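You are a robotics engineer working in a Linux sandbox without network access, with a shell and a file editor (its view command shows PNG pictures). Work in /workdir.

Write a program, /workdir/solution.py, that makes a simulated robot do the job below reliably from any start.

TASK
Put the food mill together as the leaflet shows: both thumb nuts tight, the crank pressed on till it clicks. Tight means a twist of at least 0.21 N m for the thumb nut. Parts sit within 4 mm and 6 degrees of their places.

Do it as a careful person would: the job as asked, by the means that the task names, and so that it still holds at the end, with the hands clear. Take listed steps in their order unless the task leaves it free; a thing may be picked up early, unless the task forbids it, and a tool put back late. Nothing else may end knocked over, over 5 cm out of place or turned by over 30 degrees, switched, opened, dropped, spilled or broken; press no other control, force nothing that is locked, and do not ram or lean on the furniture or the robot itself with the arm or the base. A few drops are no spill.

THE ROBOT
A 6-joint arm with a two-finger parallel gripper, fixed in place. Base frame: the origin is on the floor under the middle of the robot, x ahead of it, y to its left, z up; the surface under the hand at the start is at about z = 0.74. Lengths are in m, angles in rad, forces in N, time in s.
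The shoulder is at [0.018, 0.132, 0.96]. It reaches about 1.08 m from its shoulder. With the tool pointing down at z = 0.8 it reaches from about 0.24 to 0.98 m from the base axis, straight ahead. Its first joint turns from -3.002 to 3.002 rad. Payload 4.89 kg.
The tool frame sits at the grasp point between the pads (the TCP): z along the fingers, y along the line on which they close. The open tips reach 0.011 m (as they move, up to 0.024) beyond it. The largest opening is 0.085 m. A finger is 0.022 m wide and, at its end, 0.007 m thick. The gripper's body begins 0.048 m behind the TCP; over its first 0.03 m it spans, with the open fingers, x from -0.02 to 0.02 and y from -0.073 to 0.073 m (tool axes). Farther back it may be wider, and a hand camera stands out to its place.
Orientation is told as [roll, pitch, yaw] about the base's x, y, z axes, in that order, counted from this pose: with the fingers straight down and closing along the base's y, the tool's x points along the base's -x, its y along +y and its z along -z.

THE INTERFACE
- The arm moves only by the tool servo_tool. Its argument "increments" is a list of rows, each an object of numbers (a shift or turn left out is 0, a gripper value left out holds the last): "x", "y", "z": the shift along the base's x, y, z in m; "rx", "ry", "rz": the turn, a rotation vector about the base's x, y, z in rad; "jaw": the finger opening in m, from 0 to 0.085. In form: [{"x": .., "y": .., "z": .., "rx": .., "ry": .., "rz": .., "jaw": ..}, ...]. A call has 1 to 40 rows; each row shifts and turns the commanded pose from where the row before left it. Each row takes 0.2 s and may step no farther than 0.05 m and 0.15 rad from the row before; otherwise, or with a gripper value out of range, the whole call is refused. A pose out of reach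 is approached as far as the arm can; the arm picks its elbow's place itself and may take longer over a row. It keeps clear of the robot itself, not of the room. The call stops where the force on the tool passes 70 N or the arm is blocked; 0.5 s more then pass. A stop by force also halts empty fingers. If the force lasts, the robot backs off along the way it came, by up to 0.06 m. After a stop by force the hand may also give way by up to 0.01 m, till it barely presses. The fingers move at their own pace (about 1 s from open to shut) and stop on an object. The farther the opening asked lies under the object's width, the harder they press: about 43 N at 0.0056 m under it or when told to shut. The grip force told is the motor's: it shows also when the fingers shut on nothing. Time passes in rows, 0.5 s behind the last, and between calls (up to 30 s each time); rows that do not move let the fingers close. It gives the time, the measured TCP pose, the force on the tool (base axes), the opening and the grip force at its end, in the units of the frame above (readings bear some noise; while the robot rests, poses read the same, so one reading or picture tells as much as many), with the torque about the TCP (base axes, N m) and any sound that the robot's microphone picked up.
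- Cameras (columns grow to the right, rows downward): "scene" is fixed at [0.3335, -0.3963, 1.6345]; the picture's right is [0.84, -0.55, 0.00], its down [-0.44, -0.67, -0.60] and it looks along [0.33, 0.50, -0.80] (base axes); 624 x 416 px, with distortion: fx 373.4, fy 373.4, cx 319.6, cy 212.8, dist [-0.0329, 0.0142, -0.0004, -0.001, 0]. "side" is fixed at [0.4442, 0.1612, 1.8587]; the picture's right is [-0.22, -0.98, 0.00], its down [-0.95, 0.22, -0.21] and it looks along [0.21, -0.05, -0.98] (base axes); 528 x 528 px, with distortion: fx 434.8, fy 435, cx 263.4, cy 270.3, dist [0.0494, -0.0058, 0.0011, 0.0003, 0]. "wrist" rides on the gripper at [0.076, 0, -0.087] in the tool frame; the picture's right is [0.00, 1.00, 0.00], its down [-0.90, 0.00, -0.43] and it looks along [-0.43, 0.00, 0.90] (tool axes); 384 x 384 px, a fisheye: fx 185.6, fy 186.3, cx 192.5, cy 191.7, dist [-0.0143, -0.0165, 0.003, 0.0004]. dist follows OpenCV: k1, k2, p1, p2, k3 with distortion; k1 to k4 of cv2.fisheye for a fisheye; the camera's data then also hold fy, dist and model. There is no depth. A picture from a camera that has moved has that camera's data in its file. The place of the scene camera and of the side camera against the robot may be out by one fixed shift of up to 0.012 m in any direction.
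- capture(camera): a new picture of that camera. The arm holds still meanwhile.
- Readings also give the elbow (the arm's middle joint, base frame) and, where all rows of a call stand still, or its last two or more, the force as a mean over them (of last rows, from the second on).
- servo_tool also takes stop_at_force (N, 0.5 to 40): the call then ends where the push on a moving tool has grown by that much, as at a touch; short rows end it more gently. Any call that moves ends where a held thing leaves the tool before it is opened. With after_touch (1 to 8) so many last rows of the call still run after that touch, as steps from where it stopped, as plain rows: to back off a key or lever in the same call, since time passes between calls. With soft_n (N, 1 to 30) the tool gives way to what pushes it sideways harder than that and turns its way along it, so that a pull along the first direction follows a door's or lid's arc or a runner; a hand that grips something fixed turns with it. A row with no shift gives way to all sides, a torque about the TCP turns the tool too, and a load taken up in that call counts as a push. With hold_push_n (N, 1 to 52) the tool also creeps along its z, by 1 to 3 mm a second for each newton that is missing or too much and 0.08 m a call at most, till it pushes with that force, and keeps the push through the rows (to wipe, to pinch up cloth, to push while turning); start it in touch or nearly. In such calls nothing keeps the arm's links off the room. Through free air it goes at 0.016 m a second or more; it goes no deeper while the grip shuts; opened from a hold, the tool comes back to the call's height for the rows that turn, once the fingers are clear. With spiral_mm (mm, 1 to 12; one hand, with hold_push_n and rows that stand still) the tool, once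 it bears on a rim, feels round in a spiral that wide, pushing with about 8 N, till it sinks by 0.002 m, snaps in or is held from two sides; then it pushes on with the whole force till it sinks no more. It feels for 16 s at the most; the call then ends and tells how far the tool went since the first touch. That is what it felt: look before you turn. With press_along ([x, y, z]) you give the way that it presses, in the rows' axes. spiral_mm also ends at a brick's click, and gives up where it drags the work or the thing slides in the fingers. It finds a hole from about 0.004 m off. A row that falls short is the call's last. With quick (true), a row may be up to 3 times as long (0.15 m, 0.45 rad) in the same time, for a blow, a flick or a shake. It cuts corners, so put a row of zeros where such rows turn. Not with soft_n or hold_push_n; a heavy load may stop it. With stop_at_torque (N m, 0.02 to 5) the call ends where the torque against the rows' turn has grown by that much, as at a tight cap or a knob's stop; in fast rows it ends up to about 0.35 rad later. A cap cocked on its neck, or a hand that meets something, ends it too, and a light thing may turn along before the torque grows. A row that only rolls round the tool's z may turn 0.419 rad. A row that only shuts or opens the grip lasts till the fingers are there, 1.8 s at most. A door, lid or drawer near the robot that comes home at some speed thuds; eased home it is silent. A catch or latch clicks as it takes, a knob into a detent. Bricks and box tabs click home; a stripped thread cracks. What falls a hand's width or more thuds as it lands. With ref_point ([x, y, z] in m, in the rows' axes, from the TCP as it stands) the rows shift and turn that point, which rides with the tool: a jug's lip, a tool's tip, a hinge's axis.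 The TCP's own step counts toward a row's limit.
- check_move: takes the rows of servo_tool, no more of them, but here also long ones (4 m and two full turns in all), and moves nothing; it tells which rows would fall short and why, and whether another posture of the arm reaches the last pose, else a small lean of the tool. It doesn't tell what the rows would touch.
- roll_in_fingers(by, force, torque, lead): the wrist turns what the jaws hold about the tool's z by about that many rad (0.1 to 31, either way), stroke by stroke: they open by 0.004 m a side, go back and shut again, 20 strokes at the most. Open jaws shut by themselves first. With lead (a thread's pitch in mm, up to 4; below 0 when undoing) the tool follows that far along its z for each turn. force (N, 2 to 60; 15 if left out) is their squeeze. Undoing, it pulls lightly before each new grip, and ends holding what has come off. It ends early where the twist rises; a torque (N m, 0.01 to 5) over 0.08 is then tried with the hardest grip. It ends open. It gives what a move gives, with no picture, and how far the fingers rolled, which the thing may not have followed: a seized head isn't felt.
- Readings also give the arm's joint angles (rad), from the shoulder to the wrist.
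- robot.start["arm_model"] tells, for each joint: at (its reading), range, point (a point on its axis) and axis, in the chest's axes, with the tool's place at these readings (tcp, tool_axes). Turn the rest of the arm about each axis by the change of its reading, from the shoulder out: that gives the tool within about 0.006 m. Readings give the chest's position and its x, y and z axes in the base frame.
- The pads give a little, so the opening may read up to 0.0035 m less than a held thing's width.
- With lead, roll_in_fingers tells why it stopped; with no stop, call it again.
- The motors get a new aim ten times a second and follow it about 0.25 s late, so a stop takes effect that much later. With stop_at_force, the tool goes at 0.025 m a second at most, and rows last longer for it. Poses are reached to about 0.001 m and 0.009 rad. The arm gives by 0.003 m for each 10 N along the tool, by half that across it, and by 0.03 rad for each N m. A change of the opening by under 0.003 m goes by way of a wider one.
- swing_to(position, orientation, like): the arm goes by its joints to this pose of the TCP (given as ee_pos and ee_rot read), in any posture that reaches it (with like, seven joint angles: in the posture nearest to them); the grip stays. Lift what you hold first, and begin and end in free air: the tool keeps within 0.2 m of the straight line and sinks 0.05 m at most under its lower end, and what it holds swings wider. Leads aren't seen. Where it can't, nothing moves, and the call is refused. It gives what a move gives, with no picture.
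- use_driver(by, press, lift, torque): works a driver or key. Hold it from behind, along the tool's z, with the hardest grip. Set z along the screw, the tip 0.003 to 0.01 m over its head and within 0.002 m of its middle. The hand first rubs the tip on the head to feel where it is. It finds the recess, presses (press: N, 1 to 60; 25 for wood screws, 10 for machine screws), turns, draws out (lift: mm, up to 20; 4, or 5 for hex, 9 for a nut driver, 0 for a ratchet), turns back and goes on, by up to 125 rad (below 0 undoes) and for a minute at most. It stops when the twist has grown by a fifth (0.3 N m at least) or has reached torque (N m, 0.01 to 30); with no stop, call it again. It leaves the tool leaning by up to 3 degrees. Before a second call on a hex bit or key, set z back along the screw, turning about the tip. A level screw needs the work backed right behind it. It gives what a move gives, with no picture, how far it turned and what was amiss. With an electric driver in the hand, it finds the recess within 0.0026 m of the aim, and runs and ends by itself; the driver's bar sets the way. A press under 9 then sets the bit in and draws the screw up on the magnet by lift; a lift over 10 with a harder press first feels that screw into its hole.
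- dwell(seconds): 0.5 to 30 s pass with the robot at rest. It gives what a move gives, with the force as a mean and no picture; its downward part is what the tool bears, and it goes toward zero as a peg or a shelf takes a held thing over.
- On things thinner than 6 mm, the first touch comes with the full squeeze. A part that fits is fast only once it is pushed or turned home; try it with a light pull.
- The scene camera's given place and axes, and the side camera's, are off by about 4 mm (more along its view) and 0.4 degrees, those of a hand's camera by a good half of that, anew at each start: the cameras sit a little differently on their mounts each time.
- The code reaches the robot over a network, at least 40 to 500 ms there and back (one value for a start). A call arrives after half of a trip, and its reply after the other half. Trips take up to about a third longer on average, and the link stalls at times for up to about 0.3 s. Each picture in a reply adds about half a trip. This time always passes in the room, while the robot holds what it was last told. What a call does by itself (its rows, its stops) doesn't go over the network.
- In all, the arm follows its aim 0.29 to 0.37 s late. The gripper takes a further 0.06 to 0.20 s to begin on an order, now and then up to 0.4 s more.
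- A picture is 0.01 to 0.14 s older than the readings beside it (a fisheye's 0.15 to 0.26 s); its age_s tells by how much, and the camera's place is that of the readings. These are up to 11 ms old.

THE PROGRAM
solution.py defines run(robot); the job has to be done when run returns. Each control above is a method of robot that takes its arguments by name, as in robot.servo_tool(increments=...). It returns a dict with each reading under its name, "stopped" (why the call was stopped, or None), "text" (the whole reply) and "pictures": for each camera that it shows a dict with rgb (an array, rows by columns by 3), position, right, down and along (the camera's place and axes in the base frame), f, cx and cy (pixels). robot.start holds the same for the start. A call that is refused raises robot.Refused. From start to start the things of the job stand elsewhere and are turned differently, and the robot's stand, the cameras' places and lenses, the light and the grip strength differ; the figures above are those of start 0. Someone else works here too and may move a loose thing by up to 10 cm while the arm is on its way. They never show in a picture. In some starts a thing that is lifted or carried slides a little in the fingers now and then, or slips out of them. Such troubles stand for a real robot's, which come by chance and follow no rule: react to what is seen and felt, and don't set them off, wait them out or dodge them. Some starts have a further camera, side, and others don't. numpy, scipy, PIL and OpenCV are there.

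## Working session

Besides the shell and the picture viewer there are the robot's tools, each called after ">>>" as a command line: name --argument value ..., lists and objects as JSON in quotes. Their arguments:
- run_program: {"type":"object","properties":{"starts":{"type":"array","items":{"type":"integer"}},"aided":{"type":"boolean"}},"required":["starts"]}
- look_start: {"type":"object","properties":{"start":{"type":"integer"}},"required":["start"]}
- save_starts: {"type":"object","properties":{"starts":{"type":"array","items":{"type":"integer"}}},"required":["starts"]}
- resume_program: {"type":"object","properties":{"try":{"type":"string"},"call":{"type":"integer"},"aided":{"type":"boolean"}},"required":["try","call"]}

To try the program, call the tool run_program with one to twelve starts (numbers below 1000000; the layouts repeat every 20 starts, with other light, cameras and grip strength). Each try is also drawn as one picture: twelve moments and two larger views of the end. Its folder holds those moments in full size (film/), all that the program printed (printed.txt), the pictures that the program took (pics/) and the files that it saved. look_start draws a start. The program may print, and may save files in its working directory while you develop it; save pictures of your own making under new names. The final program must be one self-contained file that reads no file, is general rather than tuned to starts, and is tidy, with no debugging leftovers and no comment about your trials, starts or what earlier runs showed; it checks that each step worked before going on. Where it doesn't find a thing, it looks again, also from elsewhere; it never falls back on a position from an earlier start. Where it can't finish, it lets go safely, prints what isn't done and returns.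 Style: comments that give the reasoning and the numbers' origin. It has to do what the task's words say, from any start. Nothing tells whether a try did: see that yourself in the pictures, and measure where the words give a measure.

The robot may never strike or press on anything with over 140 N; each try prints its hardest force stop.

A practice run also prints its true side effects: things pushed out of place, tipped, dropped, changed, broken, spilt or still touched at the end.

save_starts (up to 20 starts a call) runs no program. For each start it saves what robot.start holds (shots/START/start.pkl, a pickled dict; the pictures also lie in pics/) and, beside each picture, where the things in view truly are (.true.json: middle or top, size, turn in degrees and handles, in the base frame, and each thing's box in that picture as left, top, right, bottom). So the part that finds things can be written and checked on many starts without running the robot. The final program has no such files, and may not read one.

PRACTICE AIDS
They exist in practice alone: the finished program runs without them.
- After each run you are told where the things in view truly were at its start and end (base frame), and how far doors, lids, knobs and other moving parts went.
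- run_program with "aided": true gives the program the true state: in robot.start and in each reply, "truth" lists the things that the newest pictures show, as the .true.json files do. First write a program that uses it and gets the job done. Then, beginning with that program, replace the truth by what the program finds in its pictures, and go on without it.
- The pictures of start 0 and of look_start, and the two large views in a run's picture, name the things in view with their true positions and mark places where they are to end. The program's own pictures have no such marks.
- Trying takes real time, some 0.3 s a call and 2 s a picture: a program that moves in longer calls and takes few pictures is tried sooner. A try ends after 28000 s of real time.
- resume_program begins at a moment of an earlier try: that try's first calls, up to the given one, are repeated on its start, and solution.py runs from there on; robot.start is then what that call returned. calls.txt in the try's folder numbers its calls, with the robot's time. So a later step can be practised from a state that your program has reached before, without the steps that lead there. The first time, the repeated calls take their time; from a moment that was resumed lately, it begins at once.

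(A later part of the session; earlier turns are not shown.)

```bash
cd /workdir; cat src/30_view.py
```

```text
# ------------------------------------------------------------------ seeing

def sample(image, pixels, method=cv2.INTER_LINEAR):
    """The image's values at an n x m x 2 array of pixel positions."""
    return cv2.remap(image, np.ascontiguousarray(pixels, np.float32), None, method)


class View:
    """One picture with its camera. mount is the camera's true pose in its stated frame."""

    def __init__(self, picture, mount=None, hand=None, opening=None):
        self.picture, self.rgb, self.hand, self.opening = picture, picture['rgb'], hand, opening
        axes = np.column_stack([picture[k] for k in ('right', 'down', 'along')])
        self.stated = pose(picture['position'], Rotation.from_matrix(axes).as_matrix())
        self.mount = np.eye(4) if mount is None else mount
        self.focal = np.array([picture['f'], picture.get('fy', picture['f'])])
        self.middle = np.array([picture['cx'], picture['cy']])
        self.dist = np.array(picture.get('dist', np.zeros(5)), float)
        self.fisheye = picture.get('model') == 'fisheye'

        self.usable = np.zeros(self.rgb.shape[:2], np.uint8)
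        self.usable[3:-3, 3:-3] = 1
        if self.fisheye:
            rows, columns = np.indices(self.usable.shape)
            self.usable[np.hypot(columns - self.middle[0], rows - self.middle[1]) > self.middle.min() - 7] = 0
        if hand is not None:
            for corners in box_corners(hand_boxes(opening)[:-3]):
                self.cover(apply(hand, corners))
        # Lenses blur light, not pixel values, so edges are placed in linear light (power 2.2).
        # Their strength is judged in tones (power 0.7), so that edges on black parts count too.
        self.exposure = np.median(self.rgb[self.usable > 0].max(1))
        relative = np.float32((self.rgb + 4.0) / self.exposure)
        self.light_slopes, self.slopes = ([cv2.Scharr(image, -1, *order, scale=1 / 32) for order in ((1, 0), (0, 1))]
                                          for image in (relative ** 2.2, 100 * relative ** 0.7))
        self.chart = None
        self.screens = []

    @property
    def frame(self):
        return self.stated @ self.mount

    @property
    def eye(self):
        return self.frame[:3, 3]

    def project(self, points):
        x, y, z = np.moveaxis(apply(inverse(self.frame), points), -1, 0)
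        k = self.dist
        if self.fisheye:
            r = np.hypot(x, y) + 1e-12
            t = np.arctan2(r, z)
            s = np.minimum(t * t, 2.0)
            gain = t * (1 + s * (k[0] + s * (k[1] + s * (k[2] + s * k[3])))) / r
            flat = [x * gain, y * gain]
        else:
            x, y = x / np.maximum(z, 1e-3), y / np.maximum(z, 1e-3)
            s = np.minimum(x * x + y * y, 2.0)
            gain = 1 + s * (k[0] + s * (k[1] + s * k[4]))
            flat = [x * gain + 2 * k[2] * x * y + k[3] * (s + 2 * x * x),
                    y * gain + 2 * k[3] * x * y + k[2] * (s + 2 * y * y)]
        return np.stack(flat, -1) * self.focal + self.middle

    def project_with_slope(self, points):
        """Pixels (n x 2) and how they move per metre along the base's axes (n x 3 x 2)."""
        pixels = self.project(points[:, None] + 1e-4 * np.eye(4, 3))
        return pixels[:, 3], (pixels[:, :3] - pixels[:, 3:]) / 1e-4

    def shows(self, pixels):
        columns, rows = np.moveaxis(np.round(pixels).astype(int), -1, 0)
        height, width = self.usable.shape
        return self.usable[rows.clip(0, height - 1), columns.clip(0, width - 1)] > 0

    def unscreened(self, shape, points):
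        """Which points of a shape are not behind any other of the (shape, pose) pairs in screens."""
        shown = np.ones(len(points), bool)
        for other, at in self.screens:
            if other is not shape:
                shown &= other.unhidden(apply(inverse(at), points), apply(inverse(at), self.eye))
        return shown

    def cover(self, points):
        """Rules out the pixels behind a convex thing, with 2 pixels to spare."""
        hull = cv2.convexHull(np.round(self.project(points)).astype(np.int32))
        cv2.fillConvexPoly(self.usable, hull, 0)
        cv2.polylines(self.usable, [hull], True, 0, 3)
        self.chart = None

    def paints(self, rgb):
        """How well colours suit each paint, from 0 to 1 along a last axis.

        The limits are log ratios, wide enough for the cameras' colour casts: wood
        has a red-to-blue ratio of 0.5 to 0.8 and steel one under 0.3, red paint
        a red-to-green ratio over 0.5, and black is half as bright as the room.
        """
        def ramp(values, none, full):
            return np.clip((values - none) / (full - none), 0, 1)

        red, green, blue = np.moveaxis(np.log((rgb.astype(np.float32) + 4) / np.float32(self.exposure)), -1, 0)
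        warmth, redness, light = red - blue, red - green, np.maximum(np.maximum(red, green), blue)
        grey = ramp(warmth, 0.55, 0.33) * ramp(redness, -0.2, -0.08)
        return np.stack([grey,
                         ramp(light, -0.15, -0.5) * ramp(abs(redness), 0.4, 0.22),
                         ramp(redness, 0.38, 0.55),
                         grey * ramp(light, -0.45, -0.05),
                         ramp(warmth, 0.35, 0.55) * ramp(redness, 0.6, 0.45),
                         ramp(redness, 0.6, 0.45) * ramp(redness, -0.25, -0.1)], -1)

    def charts(self):
        """Pictures, one under the other, of the nearness to an edge in 8 directions and of the paints."""
        if self.chart is None:
            strongest = np.hypot(*self.slopes).argmax(2)[..., None]
            dx, dy = (np.take_along_axis(s, strongest, 2)[..., 0] for s in self.slopes)
            edge = cv2.Canny(np.int16(dx * 50), np.int16(dy * 50), 45 * EDGE_GRAIN, 80 * EDGE_GRAIN, L2gradient=True)
            edge, direction = (edge > 0) & (self.usable > 0), np.arctan2(dx, -dy)
            layers = []
            for k in range(8):
                alike = edge & (abs(np.sin(direction - k * np.pi / 8)) < np.sin(22 * DEG))
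                layers.append(np.exp(-0.5 * (cv2.distanceTransform(np.uint8(~alike), cv2.DIST_L2, 3).clip(0, 20) / 2) ** 2))
            layers = np.concatenate([layers, np.moveaxis(self.paints(self.rgb), -1, 0)])
            layers[:, self.usable == 0] = UNSEEN
            self.chart = np.uint8(255 * np.vstack(layers))
        return self.chart

    def match_edges(self, shape, at, count, reach):
        """Pairs the model's outline with the picture's edges within about reach pixels.

        Gives for each outline point its place, the pixels it moves across the edge
        per metre, the way to the edge in pixels, and the edge's clearness (0 to 1).
        """
        points, along = shape.outline(apply(inverse(at), self.eye), count)
        points, along = apply(at, points), along @ at[:3, :3].T
        pixels, slope = self.project_with_slope(points)
        shown = self.shows(pixels) & self.unscreened(shape, points)
        points, along, pixels, slope = points[shown], along[shown], pixels[shown], slope[shown]
        if not len(points):
            return points, points, np.zeros(0), np.zeros(0)
        tangent = unit(np.einsum('nk,nkd->nd', along, slope))
        normal = tangent[:, ::-1] * (1, -1)
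        steps = np.arange(-np.ceil(2.2 * reach) - 1, np.ceil(2.2 * reach) + 1.1, 0.5)
        line = pixels[:, None] + steps[:, None] * normal[:, None]
        light, tone = (np.stack([sample(s, line, cv2.INTER_CUBIC) for s in slopes], -1)
                       for slopes in (self.light_slopes, self.slopes))
        rise, across, lengthwise = (norm(np.einsum('nscd,nd->nsc', slopes, way))
                                    for slopes, way in ((light, normal), (tone, normal), (tone, tangent)))
        before, here, after = rise[:, :-2], rise[:, 1:-1], rise[:, 2:]
        peak = (here > before) & (here >= after) & self.shows(line[:, 1:-1])
        offset = steps[1:-1] + 0.25 * (after - before) / np.maximum(2 * here - before - after, 1e-9) * peak
        strength = np.maximum(across - 1.5 * lengthwise, 0)[:, 1:-1]
        clear = peak * strength ** 2 / (strength ** 2 + EDGE_GRAIN ** 2)
        best = (clear * strength ** 0.25 * np.exp(-0.5 * (offset / reach) ** 2)).argmax(1)
        each = np.arange(len(best))
        return points, np.einsum('nkd,nd->nk', slope, normal), offset[each, best], clear[each, best]


# Tone steps per pixel below this are mostly the camera's grain or the wood's figure.
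EDGE_GRAIN = 1.5
# A hidden point counts about as much as a chance match.
UNSEEN = 0.4
# How far a fit may leave its guess before that costs as much as a pixel: shifts, then turns.
FREE = np.r_[[0.01] * 3, [0.3] * 3]
LEVEL = np.r_[0.01, 0.01, 0.01, 1e-5, 1e-5, 0.3]
SLIDING = np.r_[0.01, 0.01, 1e-5, 1e-5, 1e-5, 0.3]
# Between the pads a part can slide along the tool's x and z, and pivot about its y.
PINCHED = np.r_[1.5 * MM, 0.3 * MM, 1 * MM, 0.02, 0.1, 0.03]


def nudged(at, about, step):
    return pose(about + step[:3]) @ spin(step[3:6]) @ pose(-about) @ at


def robust_step(matches, reach, prior, gone):
    """A least-squares step from (rows, misses, weights) triples; far misses count ever less."""
    rows, misses, weights = (np.concatenate(column) for column in zip(*matches))
    step = np.zeros(len(prior))
    for scale in reach * np.array([1, 0.7, 0.5, 0.5]):
        weighted = rows.T * (weights / (1 + ((misses - rows @ step) / scale) ** 2))
        step = np.linalg.solve(weighted @ rows + prior, weighted @ misses - prior @ gone)
    return step


def fit(shape, at, views, reaches=(4, 3, 2, 1.5, 1, 1), slack=FREE, count=260, pivot=None):
    """Moves a model till its outline lies on the edges of all views.

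    slack weighs the shift and turn from the guess, in the frame pivot (else at the
    model's centre, in its axes).
    """
    guess = at
    pivot = guess @ pose(shape.centre) if pivot is None else pivot
    axes = np.kron(np.eye(2), pivot[:3, :3].T) / slack[:, None]
    for reach in reaches:
        about = apply(at @ inverse(guess), pivot[:3, 3])
        matches = [(np.c_[slope, np.cross(points - about, slope)], miss, clear)
                   for points, slope, miss, clear in (view.match_edges(shape, at, count, reach) for view in views)]
        gone = np.r_[about - pivot[:3, 3], turn_vector(at[:3, :3] @ guess[:3, :3].T)]
        at = nudged(at, about, robust_step(matches, reach, axes.T @ axes, gone))
    return at


def fit_mount(shape, at, views):
    """Corrects the common mount of hand views in place, and gives the pose of a level model in them.

    The model, seen from far apart, tells how the camera is turned. The open pads,
    which stand out in the mean of all pictures, tell where it sits.
    """
    first, mount = views[0], views[0].mount
    mean = np.mean([view.rgb ** 2.2 for view in views], 0) ** (1 / 2.2)
    fingers = View(dict(first.picture, rgb=mean), mount)
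    # The model stays level; the mount is said to be off by some 2.5 mm and 0.25 degrees.
    prior = np.diag(np.r_[LEVEL, np.repeat([2.5 * MM, 0.25 * DEG], 3)] ** -2.0)
    for reach in (4, 3, 2, 2, 1.5, 1, 1, 1):
        matches = []
        for view in views + [fingers]:
            seen = (PadEdges(first.opening), first.hand) if view is fingers else (shape, at)
            points, slope, miss, clear = view.match_edges(*seen, 500, reach)
            rows = np.c_[slope, np.cross(points - at[:3, 3], slope)] * (view is not fingers)
            axes = view.frame[:3, :3]
            matches.append((np.c_[rows, -slope @ axes, -np.cross(points - view.eye, slope) @ axes], miss, clear))
        step = robust_step(matches, reach, prior, np.r_[np.zeros(6), mount[:3, 3], turn_vector(mount[:3, :3])])
        at = nudged(at, at[:3, 3], step)
        mount[:] = mount @ pose(step[6:9], turn(step[9:]))
    return at


def edge_agreement(shape, at, views, count=260):
    """The share of the outline that lies on an edge of the pictures, to about a pixel."""
    hits = [clear * np.exp(-0.5 * miss ** 2)
            for _, _, miss, clear in (view.match_edges(shape, at, count, 1) for view in views)]
    hits = np.concatenate(hits)
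    return hits.sum() / max(len(hits), 0.2 * count * len(views))


def paint_agreement(shape, at, views):
    """How well the pictures' colours suit the model's paints, from 0 to 1."""
    marks = [[UNSEEN]]
    for view in views:
        points, paints = shape.surface(apply(inverse(at), view.eye), 60)
        points = apply(at, points)
        pixels = view.project(points)
        if len(pixels):
            suits = view.paints(sample(view.rgb, pixels[None])[0])[np.arange(len(paints)), paints]
            marks.append(suits[view.shows(pixels) & view.unscreened(shape, points)])
    return np.concatenate(marks).mean()


def agreement(shape, at, views):
    return edge_agreement(shape, at, views) * paint_agreement(shape, at, views)


def nearest_views(views, point, count):
    """The views that show a point largest."""
    showing = [view for view in views if view.shows(view.project(point))]
    return sorted(showing, key=lambda view: norm(view.eye - point) / view.focal[0])[:count]


def scan(shape, rotations, centres, shifts, views):
    """Rough scores of a model for each rotation (with its centre) at each small shift."""
    edges = paints = 0
    shifts = np.c_[np.ones(len(shifts)), shifts].T.astype(np.float32)
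    for view in views:
        # Directions of view are rounded to some 11 degrees, so that few sketches are needed.
        directions = np.round(5 * np.einsum('aij,ai->aj', rotations, unit(view.eye - centres))).astype(int)
        sketch = np.array([shape.sketch(tuple(d)) for d in directions.tolist()])
        points = (sketch[..., :3] - shape.centre) @ rotations.transpose(0, 2, 1) + centres[:, None]
        along = (sketch[..., 3:6] @ rotations.transpose(0, 2, 1)).reshape(-1, 3)
        pixels, slope = view.project_with_slope(points.reshape(-1, 3))
        du, dv = np.einsum('nk,nkd->dn', along, slope)
        layer = (np.round(np.arctan2(dv, du) / (np.pi / 8)) % 8).reshape(len(sketch), -1)
        layer[:, SKETCH_EDGES:] = 8 + sketch[:, SKETCH_EDGES:, 6]
        u, v = (np.c_[pixels[:, k], slope[..., k]].astype(np.float32) @ shifts for k in (0, 1))
        height = view.rgb.shape[0]
        v = v.clip(0, height - 1) + np.float32(height * layer.reshape(-1, 1))
        marks = cv2.remap(view.charts(), u, v, cv2.INTER_NEAREST, borderMode=cv2.BORDER_REPLICATE)
        marks = marks.reshape(len(sketch), -1, shifts.shape[1])
        edges = edges + marks[:, :SKETCH_EDGES].sum(1, dtype=np.uint16) / SKETCH_EDGES
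        paints = paints + marks[:, SKETCH_EDGES:].sum(1, dtype=np.uint16) / SKETCH_SPOTS
    return edges * paints / (255 * len(views)) ** 2


TILE = 0.06


def lattice(half, step, heights=(0.0,)):
    """Points a step apart on a level square about the origin."""
    line = np.arange(-half + step / 2, half, step)
    return np.array(list(itertools.product(line, line, heights)))


def search(shape, rotations, tiles, views, tries=40, slack=FREE):
    """Finds a model that rests, in one of the rotations, on one of the tiles.

    All places are scored roughly, and the most promising are fitted.
    Gives (agreement, pose) pairs, the best first.
    """
    shifts = lattice(TILE / 2, 5 * MM)
    heights = -((shape.corners - shape.centre) @ rotations[:, 2].T).min(0)
    leads = []
    for tile in tiles:
        near = nearest_views(views, tile + Z * heights[0], 3)
        for first in range(0, len(rotations) if near else 0, 24):
            batch = slice(first, first + 24)
            centres = tile + heights[batch, None] * Z
            scores = scan(shape, rotations[batch], centres, shifts, near)
            k, shift = np.unravel_index(scores.argmax(), scores.shape)
            # A place that few views show matches by chance more easily.
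            leads.append((scores[k, shift] * (0.7 + 0.1 * len(near)),
                          pose(centres[k] + shifts[shift], rotations[batch][k]) @ pose(-shape.centre)))
    found = []
    for _, at in sorted(leads, key=lambda lead: -lead[0])[:tries]:
        near = nearest_views(views, apply(at, shape.centre), 4)
        if near:
            at = fit(shape, at, near, (3, 3, 2, 2, 1.5, 1, 1), slack, 160)
            found.append((agreement(shape, at, near) * min(1, 0.6 + 0.2 * len(near)), at))
    return sorted(found, key=lambda lead: -lead[0])
```

```bash
cd /workdir; cat src/60_bench.py
```

```text
# --------------------------------------------------------------- the table

# Heights over the table: boards, pegs and rests stay under the first, every part under the second.
CLUTTER, TRAVEL = 0.035, 0.17
# From this height the hand camera shows a quarter of the table, and the wrist stays under the shelf.
OVERVIEW = 0.24
HEADROOM = 0.022
# A true match agrees by 0.6 or more, the best chance match by under 0.5.
LIKELY, SURE = 0.42, 0.5


class Thing:
    def __init__(self, kind):
        self.kind, self.name, self.shape, self.at = kind, kind.name, kind.shape, None

    @property
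    def centre(self):
        return apply(self.at, self.shape.centre)

    @property
    def skin(self):
        return apply(self.at, self.shape.skin)


class Bench:
    """Knows where things are, looks for them, and moves the hand about among them."""

    def __init__(self, robot):
        self.arm = Arm(robot)
        self.level = 0.74
        self.leaflet, self.stand = Thing(LEAFLET), Thing(STAND)
        self.parts = [Thing(kind) for kind in (BOWL, HOPPER, DISC, ROTOR, BAR, NUT, NUT, CRANK)]
        self.mill = [self.stand]
        self.held = self.hold = None
        self.table = None

    def placed(self, but=()):
        return [thing for thing in [self.leaflet, self.stand] + self.parts
                if thing.at is not None and thing is not self.held and thing not in but]

    def obstacles(self, but=()):
        return np.vstack([np.zeros((0, 3))] + [thing.skin for thing in self.placed(but)])

    def clearance(self, hand, opening, points):
        """The least gap between the hand and the points or the table; below 0 if the arm can't be there."""
        angles = self.arm.solve(hand)
        if angles is None:
            return -1.0
        # The wrist's three housings, as balls of 65 mm.
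        wrist = np.vstack([self.arm.forward(angles)[2][3:5], apply(hand, Z * -0.242)])
        gaps = [wrist[:, 2].min() - self.level - CLUTTER - 0.065, norm(points - wrist[:, None]).min(initial=1) - 0.065]
        boxes, local = hand_boxes(opening), apply(inverse(hand), points)
        local = local[norm(local + Z * 0.13) < 0.2]
        gaps.append(np.maximum(boxes[:, :1] - local, local - boxes[:, 1:]).max(-1).min(initial=1))
        return min(*gaps, apply(hand, box_corners(boxes))[..., 2].min() - self.level)

    def rises(self, hands, floor):
        """How far each pose must rise for the hand and its load to pass over everything."""
        def cells(points):
            return tuple(np.round(points[:, :2] / 0.01 + 150).astype(int).clip(0, 299).T)

        points = self.obstacles()
        tops = np.full((300, 300), self.level + floor)
        np.maximum.at(tops, cells(points), points[:, 2])
        # Widened by 4 cm, so that nothing passes between the corners of the hand's boxes.
        tops = ndimage.maximum_filter(tops, 9) + HEADROOM
        body = box_corners(hand_boxes(self.arm.opening)).reshape(-1, 3)
        if self.held:
            body = np.vstack([body, apply(self.hold, self.held.shape.skin[::5])])
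        return np.array([max(0, (tops[cells(p)] - p[:, 2]).max()) for p in (apply(hand, body) for hand in hands)])

    def travel(self, target, jaw=None, rest=2):
        """Goes up as far as the way calls for, across, and down to the target."""
        arm = self.arm
        path = [arm.aim] + arm.sweep(arm.aim, target)
        far = norm(target[:2, 3] - arm.aim[:2, 3]) > 0.22
        tops = np.array([hand[2, 3] for hand in path]) + self.rises(path, TRAVEL if far else CLUTTER)
        path = [arm.aim] + [raised(hand, tops.max() - hand[2, 3]) for hand in path] + [target]
        rows = [hand for a, b in zip(path, path[1:]) if sum(gap(a, b)) > 1e-5 for hand in straight(a, b, 0.045)]
        if not arm.follow(rows, jaw=jaw, rest=rest):
            raise Setback('the arm stopped on its way')

    def look(self):
        """A picture of the hand camera that knows what the hand holds."""
        view = self.arm.look()
        if self.held:
            view.screens = [(self.held.shape, self.arm.pose @ self.hold)]
        return view

    def find_table(self):
        """Finds the leaflet. It stands at the back of the table, in the middle, and so gives the table's frame."""
        arm = self.arm
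        views = [View(arm.robot.start['pictures']['scene'])]
        # The scene camera is aimed at the work, so it tells roughly in which direction to look.
        eye, along = views[0].eye, views[0].frame[:3, 2]
        ahead = arm.outward(eye + along * (self.level - eye[2]) / along[2])
        tiles = lattice(1.2, TILE, (self.level,))
        tiles = tiles[(tiles @ ahead > 0.45) & (norm(tiles[:, :2]) < 1.15)] + arm.base
        facing = LEAFLET.usual[LEAFLET.usual[:, :, 0] @ ahead > np.cos(50 * DEG)]
        for bearing in (0, -25, 25, None):
            score, at = self.leads(self.leaflet, facing, tiles, views, 20)[0]
            if score > LIKELY:
                self.leaflet.at, self.table = at, pose((*at[:2, 3], 0), at[:3, :3])
                return
            if bearing is not None:
                self.travel(arm.upright(arm.base + turn(Z * bearing * DEG) @ ahead * 0.45 + Z * (self.level + OVERVIEW)))
                views = [arm.look('scene'), arm.look()]
        raise Setback('the leaflet is not to be seen')

    def survey(self, stagger=0.0):
        """Pictures of the whole table, in two rows that keep well away from the walls at its ends."""
        spots = [(-0.27, y) for y in (0.3, 0.07, -0.16, -0.39)] + [(-0.05, y) for y in (-0.39, -0.18, 0.05, 0.28)]
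        if apply(inverse(self.table), self.arm.aim[:3, 3])[1] < 0:
            spots = spots[3::-1] + spots[:3:-1]
        views = []
        for x, y in spots:
            hand = self.arm.upright(apply(self.table, (x, y + stagger, self.level + OVERVIEW)))
            self.travel(self.within_reach(hand), jaw=OPEN)
            views.append(self.look())
        return views

    def tiles(self):
        """Places all over the table, at a height between its top and that of the boards."""
        tiles = lattice(0.66, TILE, (self.level + 0.006,))
        return apply(self.table, tiles[(tiles[:, 0] > -0.58) & (tiles[:, 0] < 0.18)])

    def leads(self, thing, rotations, tiles, views, tries=40):
        """(agreement, pose) matches for a thing, the best first, where no other thing is."""
        others = cKDTree(self.obstacles(but=[thing]))
        for view in views:
            view.screens = []
        found = []
        for score, at in search(thing.shape, rotations, tiles, views, tries, LEVEL if thing.kind in (STAND, LEAFLET) else FREE):
            overlap = np.mean(others.query(apply(at, thing.shape.skin), distance_upper_bound=4 * MM)[0] < 4 * MM)
            if overlap < 0.25:
                found.append((score, at))
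        return found

    def take_stock(self):
        """Surveys the table and notes the likely place of everything."""
        self.find_table()
        views = self.views = self.survey()
        self.leaflet.at = fit(LEAFLET.shape, self.leaflet.at, views, (12, 8, 6, 4, 3, 2, 1), LEVEL)
        print('leaflet', self.leaflet.at[:3, 3], self.table[:3, 3], agreement(LEAFLET.shape, self.leaflet.at, views))
        for view in views:
            view.cover(apply(self.leaflet.at, LEAFLET.shape.corners))
        for thing in [self.stand] + self.parts:
            score, at = self.leads(thing, thing.kind.usual, self.tiles(), views)[0]
            print(thing.name, score, at[:3, 3])
            thing.at = at if score > LIKELY else None

    def views_round(self, centre, radius):
        """Three close pictures of a place from different sides.

        The camera is 76 mm from the TCP; the fingers hide nothing that lies right under it.
        """
        side = 0.06 + 0.3 * radius
        offsets = [(-0.075, side, 0), (-0.075 + side, 0, 0), (-0.075, -side, 0)]
        options = []
        for yaw in np.arange(-135, 136, 45) * DEG:
            over = self.arm.upright(centre + Z * (0.07 + 0.5 * radius), yaw)
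            wanted = [over @ pose(offset) for offset in offsets]
            hands = [self.within_reach(hand) for hand in wanted]
            cost = sum(gap(a, b)[0] for a, b in zip(wanted, hands)) + 0.01 * abs(yaw)
            options.append((cost, hands))
        hands = min(options, key=lambda option: option[0])[1]
        views = []
        for hand in hands[::1 if gap(self.arm.aim, hands[0])[0] < gap(self.arm.aim, hands[2])[0] else -1]:
            self.travel(hand, jaw=None if self.held else OPEN)
            views.append(self.look())
        return views

    def within_reach(self, hand, floor=CLUTTER):
        """The pose, lifted over what is there and drawn in (or out) till the arm reaches it."""
        way = self.arm.outward(hand[:3, 3]) * np.sign(0.6 - norm(hand[:2, 3] - self.arm.base[:2]))
        for shift in np.arange(0, 0.4, 0.02):
            tried = pose(way * shift) @ hand
            tried = raised(tried, self.rises([tried], floor)[0])
            if self.arm.solve(tried) is not None:
                break
        return tried

    def calibrate(self):
        """Finds how the hand camera sits on its mount, from pictures of the stand all round."""
        views = []
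        for yaw, lean in ((0, -20), (80, 20), (160, -15), (-160, 15), (-80, -15)):
            hand = self.arm.upright(self.stand.centre, yaw * DEG) @ spin(Y * lean * DEG) @ pose((-0.03, 0, -0.13))
            self.travel(self.within_reach(hand, TRAVEL))
            views.append(self.look())
        before = self.stand.centre
        self.find_near(self.stand, views)
        if norm(self.stand.centre - before) < 8 * MM:
            views += self.views
        self.stand.at = fit_mount(STAND.shape, self.stand.at, views)
        self.level = self.stand.at[2, 3]
        print('mount', self.arm.mount[:3, 3], turn_vector(self.arm.mount[:3, :3]), 'stand', self.stand.at[:3, 3], agreement(STAND.shape, self.stand.at, views))

    def screened(self, views, thing, centre):
        for view in views:
            view.screens = [(other.shape, other.at) for other in self.placed(but=[thing])
                            if norm(other.centre - centre) < other.shape.radius + 0.12]
        return views

    def find_near(self, thing, views):
        """Looks for a thing within 12 cm of its last place, in any attitude. Tells whether it is sure."""
        centre = thing.centre
        for half, tries in ((TILE, 12), (3 * TILE, 30)):
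            tiles = lattice(half, TILE) + (*centre[:2], self.level + 0.006)
            leads = self.leads(thing, thing.kind.anyhow, tiles, views, tries)
            leads = [(thing.kind.odds(at) * agreement(thing.shape, at, self.screened(views, thing, at[:3, 3])), at)
                     for _, at in leads[:6]]
            leads.sort(key=lambda lead: -lead[0])
            print('  near', thing.name, [(round(s, 2), at[:3, 3].round(4).tolist(), round(tilt_of(at) / DEG)) for s, at in leads[:2]])
            for score, at in leads:
                if score > SURE:
                    thing.at = at
                    return True
        return False

    def locate(self, thing):
        """Measures a thing's pose from close by, and gives the pictures."""
        for _ in range(8):
            if thing.at is None:
                raise Setback(f'the {thing.name} is not to be seen')
            centre = thing.centre
            views = self.views_round(centre, thing.shape.radius)
            if not self.find_near(thing, views):
                thing.at = None
            elif norm(thing.centre - centre) < 0.03:
                return views
```

```bash
cd /workdir; cat src/70_hands.py dev/e8.py dev/spy.py
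```

```text
# ---------------------------------------------------------------- handling

class Seat:
    """Where a part belongs on the stand (mm), and the (hole, thing, peg) pairs that must meet on the way.

    A hole is a point of the part and a peg a point of the other thing; play is the room between them.
    """

    def __init__(self, place, play, gates, yaws=range(0, 360, 20)):
        self.places = [pose(np.multiply(place, MM), turn(Z * yaw * DEG)) for yaw in yaws]
        self.play = play * MM
        self.gates = [(np.multiply(hole, MM), thing, np.multiply(peg, MM)) for hole, thing, peg in gates]


class Hands(Bench):
    """Picks parts up and sets them down."""

    def effort(self, hands, opening, points):
        """A cost for passing through these poses: tight gaps, a lean and a wound-up wrist count against them."""
        room = 1.0
        for hand in hands:
            room = min(room, self.clearance(hand, opening, points))
            if room < 1 * MM:
                return np.inf
        return 0.015 / (room + 0.002) + angle_between(hands[0][:3, 2], -Z) + 0.3 * abs(self.arm.solve(hands[0])[5])

    def grasps_for(self, thing):
        """The (cost, grasp) pairs that can be reached where the thing lies, the best first."""
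        points, options = self.obstacles(), []
        for grasp in thing.kind.grasps:
            hand = thing.at @ grasp.hand
            if angle_between(hand[:3, 2], -Z) < 65 * DEG:
                way = [hand @ pose(Z * -back) for back in (0, 0.03, HOVER)]
                options.append((grasp.cost + self.effort(way, grasp.opening, points), grasp))
        return sorted((option for option in options if option[0] < np.inf), key=lambda option: option[0])

    def best_pair(self, thing, options, places):
        """The grasp and the index of the place that suit each other best, or None."""
        points, best = self.obstacles(but=[thing]), (np.inf, None)
        for cost, grasp in options:
            for k, place in enumerate(places):
                hand = place @ grasp.hand
                if cost + angle_between(hand[:3, 2], -Z) < best[0] and angle_between(hand[:3, 2], -Z) < 65 * DEG:
                    total = cost + self.effort([raised(hand, up) for up in (0, 0.04, 0.1)], grasp.opening, points)
                    best = min(best, (total, (grasp, k)), key=lambda option: option[0])
        return best[1]

    def pick(self, thing, grasp, views):
        arm = self.arm
        self.travel(thing.at @ grasp.hand @ pose(Z * -HOVER), jaw=grasp.opening)
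        for _ in range(2):
            views = views + self.screened([self.look()], thing, thing.centre)
            at = fit(thing.shape, thing.at, views, (2, 1.5, 1, 1))
            print('  hover', at[:3, 3], round(tilt_of(at) / DEG, 1), round(agreement(thing.shape, at, views[-1:]), 2)); mark(thing, at, self)
            if agreement(thing.shape, at, views[-1:]) < 0.3:
                raise Setback(f'the {thing.name} is no longer there')
            thing.at = at
            if gap(arm.pose, at @ grasp.hand)[0] > 1.5 * MM and not arm.move(at @ grasp.hand, rest=2, stop_at_force=4):
                raise Setback(f'the fingers met something at the {thing.name}')
        arm.grip(grasp.width - 8 * MM)
        self.held, self.grasp, self.hold = thing, grasp, inverse(arm.pose) @ thing.at
        self.hold[1, 3] -= apply(self.hold, grasp.tips)[1]
        self.check_grip()
        arm.move(raised(arm.aim, 0.035), 0.01, rest=2)
        self.regard()

    def check_grip(self):
        if abs(self.arm.opening - self.grasp.width) > min(4 * MM, 0.65 * self.grasp.width):
            raise Setback(f'the {self.held.name} is not in the fingers as it should be')

    def regard(self):
        """Measures how the part sits in the fingers, and gives the picture."""
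        self.check_grip()
        view, shape, hand = self.look(), self.held.shape, self.arm.pose
        count = int(np.clip(shape.radius / 0.2 / MM, 90, 600))
        at = fit(shape, hand @ self.hold, [view], (4, 3, 2, 2, 1.5, 1.5, 1, 1, 1), PINCHED, count, hand @ pose(Z * 0.015))
        new = inverse(hand) @ at
        print('  hold', (1e3 * (apply(new, self.grasp.tips) - apply(self.hold, self.grasp.tips))).round(1), (turn_vector(new[:3, :3] @ self.hold[:3, :3].T) / DEG).round(1), 'agree %.2f' % agreement(shape, at, [view])); mark(self.held, at, self)
        self.hold = new
        view.screens = [(shape, at)]
        return view

    def sight_mill(self, views):
        """Corrects the place of the stand and of all that is on it. Tells how far that was off."""
        shape = joined([(thing.shape, inverse(self.stand.at) @ thing.at) for thing in self.mill])
        at = fit(shape, self.stand.at, views, (3, 2, 1.5, 1, 1), SLIDING, 900)
        move, distance = at @ inverse(self.stand.at), gap(at, self.stand.at)[0]
        print('  mill', (1e3 * (at[:3, 3] - self.stand.at[:3, 3])).round(1), round(heading(move[:3, 0]) / DEG, 2), 'agree %.2f' % agreement(shape, at, views))
        for thing in self.mill:
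            thing.at = move @ thing.at; mark(thing, thing.at, self)
        return distance

    def pairs(self, seat, place):
        """The holes (part frame) and the pegs under them (in the frame of the seated part)."""
        back = inverse(self.stand.at @ place)
        pegs = np.array([apply(back @ thing.at, peg) for _, thing, peg in seat.gates])
        holes = np.array([hole for hole, _, _ in seat.gates])
        return holes[abs(holes[:, 0] - pegs[:, :1]).argmin(1)], pegs

    def bring(self, seat, place):
        """Carries the part over its place, and down to 9 mm over the first peg."""
        holes, pegs = self.pairs(seat, place)
        low = (pegs - holes)[:, 2].max() + 9 * MM
        top = max(thing.skin[:, 2].max() for thing in self.mill) + HEADROOM
        high = max(low + 0.02, top - (self.stand.at @ place)[2, 3])
        self.travel(raised(self.stand.at @ place, high) @ inverse(self.hold))
        self.sight_mill([self.regard()])
        if not self.arm.move(raised(self.stand.at @ place, low) @ inverse(self.hold), rest=3, stop_at_force=4):
            raise Setback(f'the {self.held.name} met something over its place')
        self.sight_mill([self.regard()])

    def thread(self, seat, place, depth=5 * MM):
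        """Feels the holes over their pegs, with light touches from above.

        Many guesses are kept of what the pictures got wrong (x, y, yaw). Each touch
        rules some out, and the next try suits the most that are left. A part with
        two outer holes is held 2 degrees aslant, so that they go on one by one.
        """
        arm, frame = self.arm, self.stand.at @ place
        holes, pegs = self.pairs(seat, place)
        middle = holes.mean(0)
        slant = pose(middle) @ spin(Y * 2 * DEG * np.sign(self.hold[0, 0]) * (len(holes) > 1)) @ pose(-middle)
        heights = (pegs - apply(slant, holes))[:, 2]
        order = np.argsort(-heights)
        holes, pegs, heights = holes[order], pegs[order], heights[order]

        guesses = np.random.default_rng(0).standard_t(5, (2000, 3)) * (0.7 * MM, 0.7 * MM, 0.4 * DEG * (len(holes) > 1))
        guesses[0] = 0
        errors = guesses[:, None, :2] + guesses[:, None, 2:] * np.cross(Z, holes)[:, :2]
        suits = np.float32(norm(errors[:400, None] - errors).max(-1) < 0.75 * seat.play)
        odds, guess = np.ones(len(guesses)), guesses[0]
        free_force, free_torque = arm.force, arm.torque
        gate, height = 0, heights[0] + 3 * MM
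        for _ in range(30):
            shift = (pegs[gate] - holes[gate])[:2] - guess[:2]
            hand = frame @ pose((*shift, 0), turn(-Z * guess[2])) @ slant @ inverse(self.hold)
            arm.settle(raised(hand, height), apply(self.hold, holes))
            way = straight(arm.aim, raised(arm.aim, heights[-1] - depth - height), 0.7 * MM)
            through = arm.follow(way, stop_at_force=1.5, after_touch=1)
            self.check_grip()
            reached = inverse(frame) @ arm.pose @ self.hold
            # The torque about the part's middle tells which end bears.
            lever = arm.pose[:3, 3] - apply(arm.pose @ self.hold, middle)
            tipping = (arm.torque - free_torque + np.cross(lever, arm.force - free_force)) @ frame[:3, 1]
            print('  peck', (1e3 * (apply(reached, holes) - pegs)).round(1).tolist(), through, 'tip %.2f' % tipping, (arm.force - free_force).round(1), (arm.torque - free_torque).round(2))
            if through and abs(tipping) < 0.12 or (apply(reached, holes) - pegs)[:, 2].max() < 2 * MM - depth and abs(tipping) < 0.08:
                return
            gate = abs(holes[:, 0] + tipping / 1.5).argmin()
            inside = norm((apply(reached, holes) - pegs)[:, :2] + errors) < seat.play
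            odds *= np.where(inside[:, :gate].all(1) & ~inside[:, gate], 1, 0.15)
            guess = guesses[(suits @ odds).argmax()]
            height = (reached @ inverse(slant))[2, 3] + 3 * MM
        raise Setback(f'the {self.held.name} did not go on')

    def lower(self, place):
        """Lowers the part till it bears. Tells how far it then is over the place."""
        arm = self.arm
        middle = apply(arm.pose @ self.hold, self.held.shape.centre)
        arm.move(nudged(arm.aim, middle, np.r_[0, 0, 0, turn_vector(swing((arm.pose @ self.hold)[:3, 2], place[:3, 2]))]), 0.001, rest=2)
        free = arm.force
        for _ in range(5):
            over = (arm.pose @ self.hold)[2, 3] - place[2, 3]
            arm.move(raised(arm.aim, -over - 5 * MM), 1.2 * MM, stop_at_force=3)
            arm.follow([], rest=2)
            over = (arm.pose @ self.hold)[2, 3] - place[2, 3]
            print('  down', (1e3 * (inverse(place) @ arm.pose @ self.hold)[:3, 3]).round(1), arm.force - free, arm.torque)
            if over < 3 * MM:
                break
            arm.move(pose((unit((arm.force - free) * (1, 1, 0)) * 0.6 + Z) * MM) @ arm.aim)
        return over

    def let_go(self):
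        thing, self.held = self.held, None
        thing.at = self.arm.pose @ self.hold
        self.arm.grip(self.grasp.opening)
        self.arm.move(self.arm.aim @ pose(Z * -0.045), 0.015)


HOVER = 0.055

def seats(b):
    stand = b.stand; bowl, hopper, disc, rotor, bar, n1, n2, crank = b.parts
    studs = [(x, 0, STUD_TOP) for x in (-POST_X, POST_X)]
    return [Seat((0, 0, 14), 3, [((0, 0, 0), stand, (0, 0, 19))]),
            Seat((0, 0, 69), 1, [((s[0], 0, EAR_HEIGHT), stand, s) for s in studs], (0, 180)),
            Seat((0, 0, 73), 2.5, [((0, 0, 0), stand, (0, 0, 80))]),
            Seat((0, 0, 77.5), 0.6, [((0, 0, 0), disc, (0, 0, BOSS_TOP))]),
            Seat((0, 0, 134), 1, [((0, 0, 0), rotor, (0, 0, SHAFT_TOP))] + [((s[0], 0, 0), stand, s) for s in studs], (0, 180))] + [
            Seat((s[0], 0, 144), 0.7, [((0, 0, 0), stand, s)]) for s in studs] + [
            Seat((0, 0, 161), 0.6, [((0, 0, 0), rotor, (0, 0, SHAFT_TOP))], (0, 180))]

def fetch(b, thing, seat):
    for _ in range(3):
        try:
            views = b.locate(thing)
            grasp, k = b.best_pair(thing, [o for o in b.grasps_for(thing) if o[1].cost < (10 if thing.kind is not NUT else .1)], [b.stand.at @ p for p in seat.places])
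            b.pick(thing, grasp, views)
            return seat.places[k]
        except Setback as e:
            print('SETBACK', e); b.held = None
            b.arm.grip(grasp.opening); b.arm.move(b.arm.aim @ pose(Z * -0.05))

def run(robot):
    b = Hands(robot); arm = b.arm
    b.take_stock(); b.calibrate(); dump(b)
    for thing, seat in zip(b.parts[:5], seats(b)):
        robot.tag = thing.name
        place = fetch(b, thing, seat)
        b.bring(seat, place); dump(b)
        b.thread(seat, place)
        over = b.lower(b.stand.at @ place)
        b.let_go()
        views = b.views_round(thing.centre, thing.shape.radius)
        b.mill.append(thing); b.sight_mill(views)
        thing.at = fit(thing.shape, thing.at, b.screened(views, thing, thing.centre)); rel = inverse(b.stand.at) @ thing.at
        print('PLACED', thing.name, (1e3 * rel[:3, 3]).round(1), round(tilt_of(rel) / DEG, 1), 'agree %.2f' % agreement(thing.shape, thing.at, views)); dump(b)
        if over > 0.006: return

import pickle as _pk, time as _time, traceback as _tb
np.set_printoptions(precision=4, suppress=True, linewidth=200, legacy='1.25')
_USUAL = ('time_s', 'ee_pos', 'ee_rot', 'wrist_force', 'ft_torque', 'grip_width', 'grasp_force', 'joint angles', 'elbow', 'joints allow', 'chest ', 'taken', 'mean force')
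_log = open('log.txt', 'w')
import builtins as _b
def log(*a): _b.print(*a, file=_log, flush=True)
print = log
class Spy:
    def __init__(s, robot):
        s.r = robot; s.start = robot.start; s.Refused = robot.Refused; s.last = robot.start; s.n = 0; s.shots = []; s.tag = ''
    def __getattr__(s, name):
        def call(**kw):
            d = getattr(s.r, name)(**kw); s.n += 1
            if 'ee_pos' in d: s.last = d
            for c, p in d['pictures'].items():
                l = s.last
                s.shots.append(dict(p, cam=c, n=s.n, tag=s.tag, p=np.array(l['ee_pos']), R=Rotation.from_euler('xyz', l['ee_rot']).as_matrix() @ FINGERS_DOWN, jaw=l['grip_width'], truth=d.get('truth')))
            a = {k: v for k, v in kw.items() if k != 'increments'}
            if 'increments' in kw:
                a['n'] = len(kw['increments']); a['d'] = [round(sum(r.get(k, 0) for r in kw['increments']) * 1e3, 1) for k in 'xyz']
                if 'jaw' in kw['increments'][0]: a['jaw'] = round(kw['increments'][0]['jaw'], 4)
            log(f'#{s.n}', name[:5], a, *([d['time_s'], d['ee_pos'], 'F', d['wrist_force'], d.get('mean force', ''), 'T', d['ft_torque'], 'w', d['grip_width'], d['grasp_force']] if 'ee_pos' in d else []),
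                ' | '.join(l for l in d['text'].split('\n') if not l.startswith(_USUAL)))
            return d
        return call
_run = run
def run(robot):
    global SPY
    SPY = Spy(robot); t = _time.process_time()
    try: _run(SPY)
    except BaseException: log(_tb.format_exc()); _b.print('EXC', _tb.format_exc().splitlines()[-1])
    finally:
        _pk.dump(SPY.shots, open('shots.pkl', 'wb')); log('cpu', _time.process_time() - t)
def mark(thing, at, b):
    SPY.shots[-1].setdefault('fits', []).append((thing.name, at)); SPY.shots[-1]['mount'] = b.arm.mount.copy()
def dump(b):
    T = [b.leaflet, b.stand] + b.parts
    _pk.dump(dict(mount=b.arm.mount, level=b.level, things=[t.at for t in T], mill=[T.index(t) for t in b.mill], aim=b.arm.aim, start=SPY.start,
                  held=b.held and (T.index(b.held), b.hold, b.held.kind.grasps.index(b.grasp))), open(f'state{SPY.n}.pkl', 'wb')); log('STATE', SPY.n)
def load(cls, robot, path):
    d = _pk.load(open(path, 'rb')); now = robot.start; robot.start = d['start']; b = cls(robot); b.arm.read(now); b.arm.aim = d['aim']
    T = [b.leaflet, b.stand] + b.parts; b.arm.mount = d['mount']; b.level = d['level']; b.mill = [T[k] for k in d['mill']]; robot.n = int(path.split('state')[-1][:-4])
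    for t, at in zip(T, d['things']): t.at = at
    if d['held']: b.held = T[d['held'][0]]; b.hold = d['held'][1]; b.grasp = b.held.kind.grasps[d['held'][2]]
    return b
```

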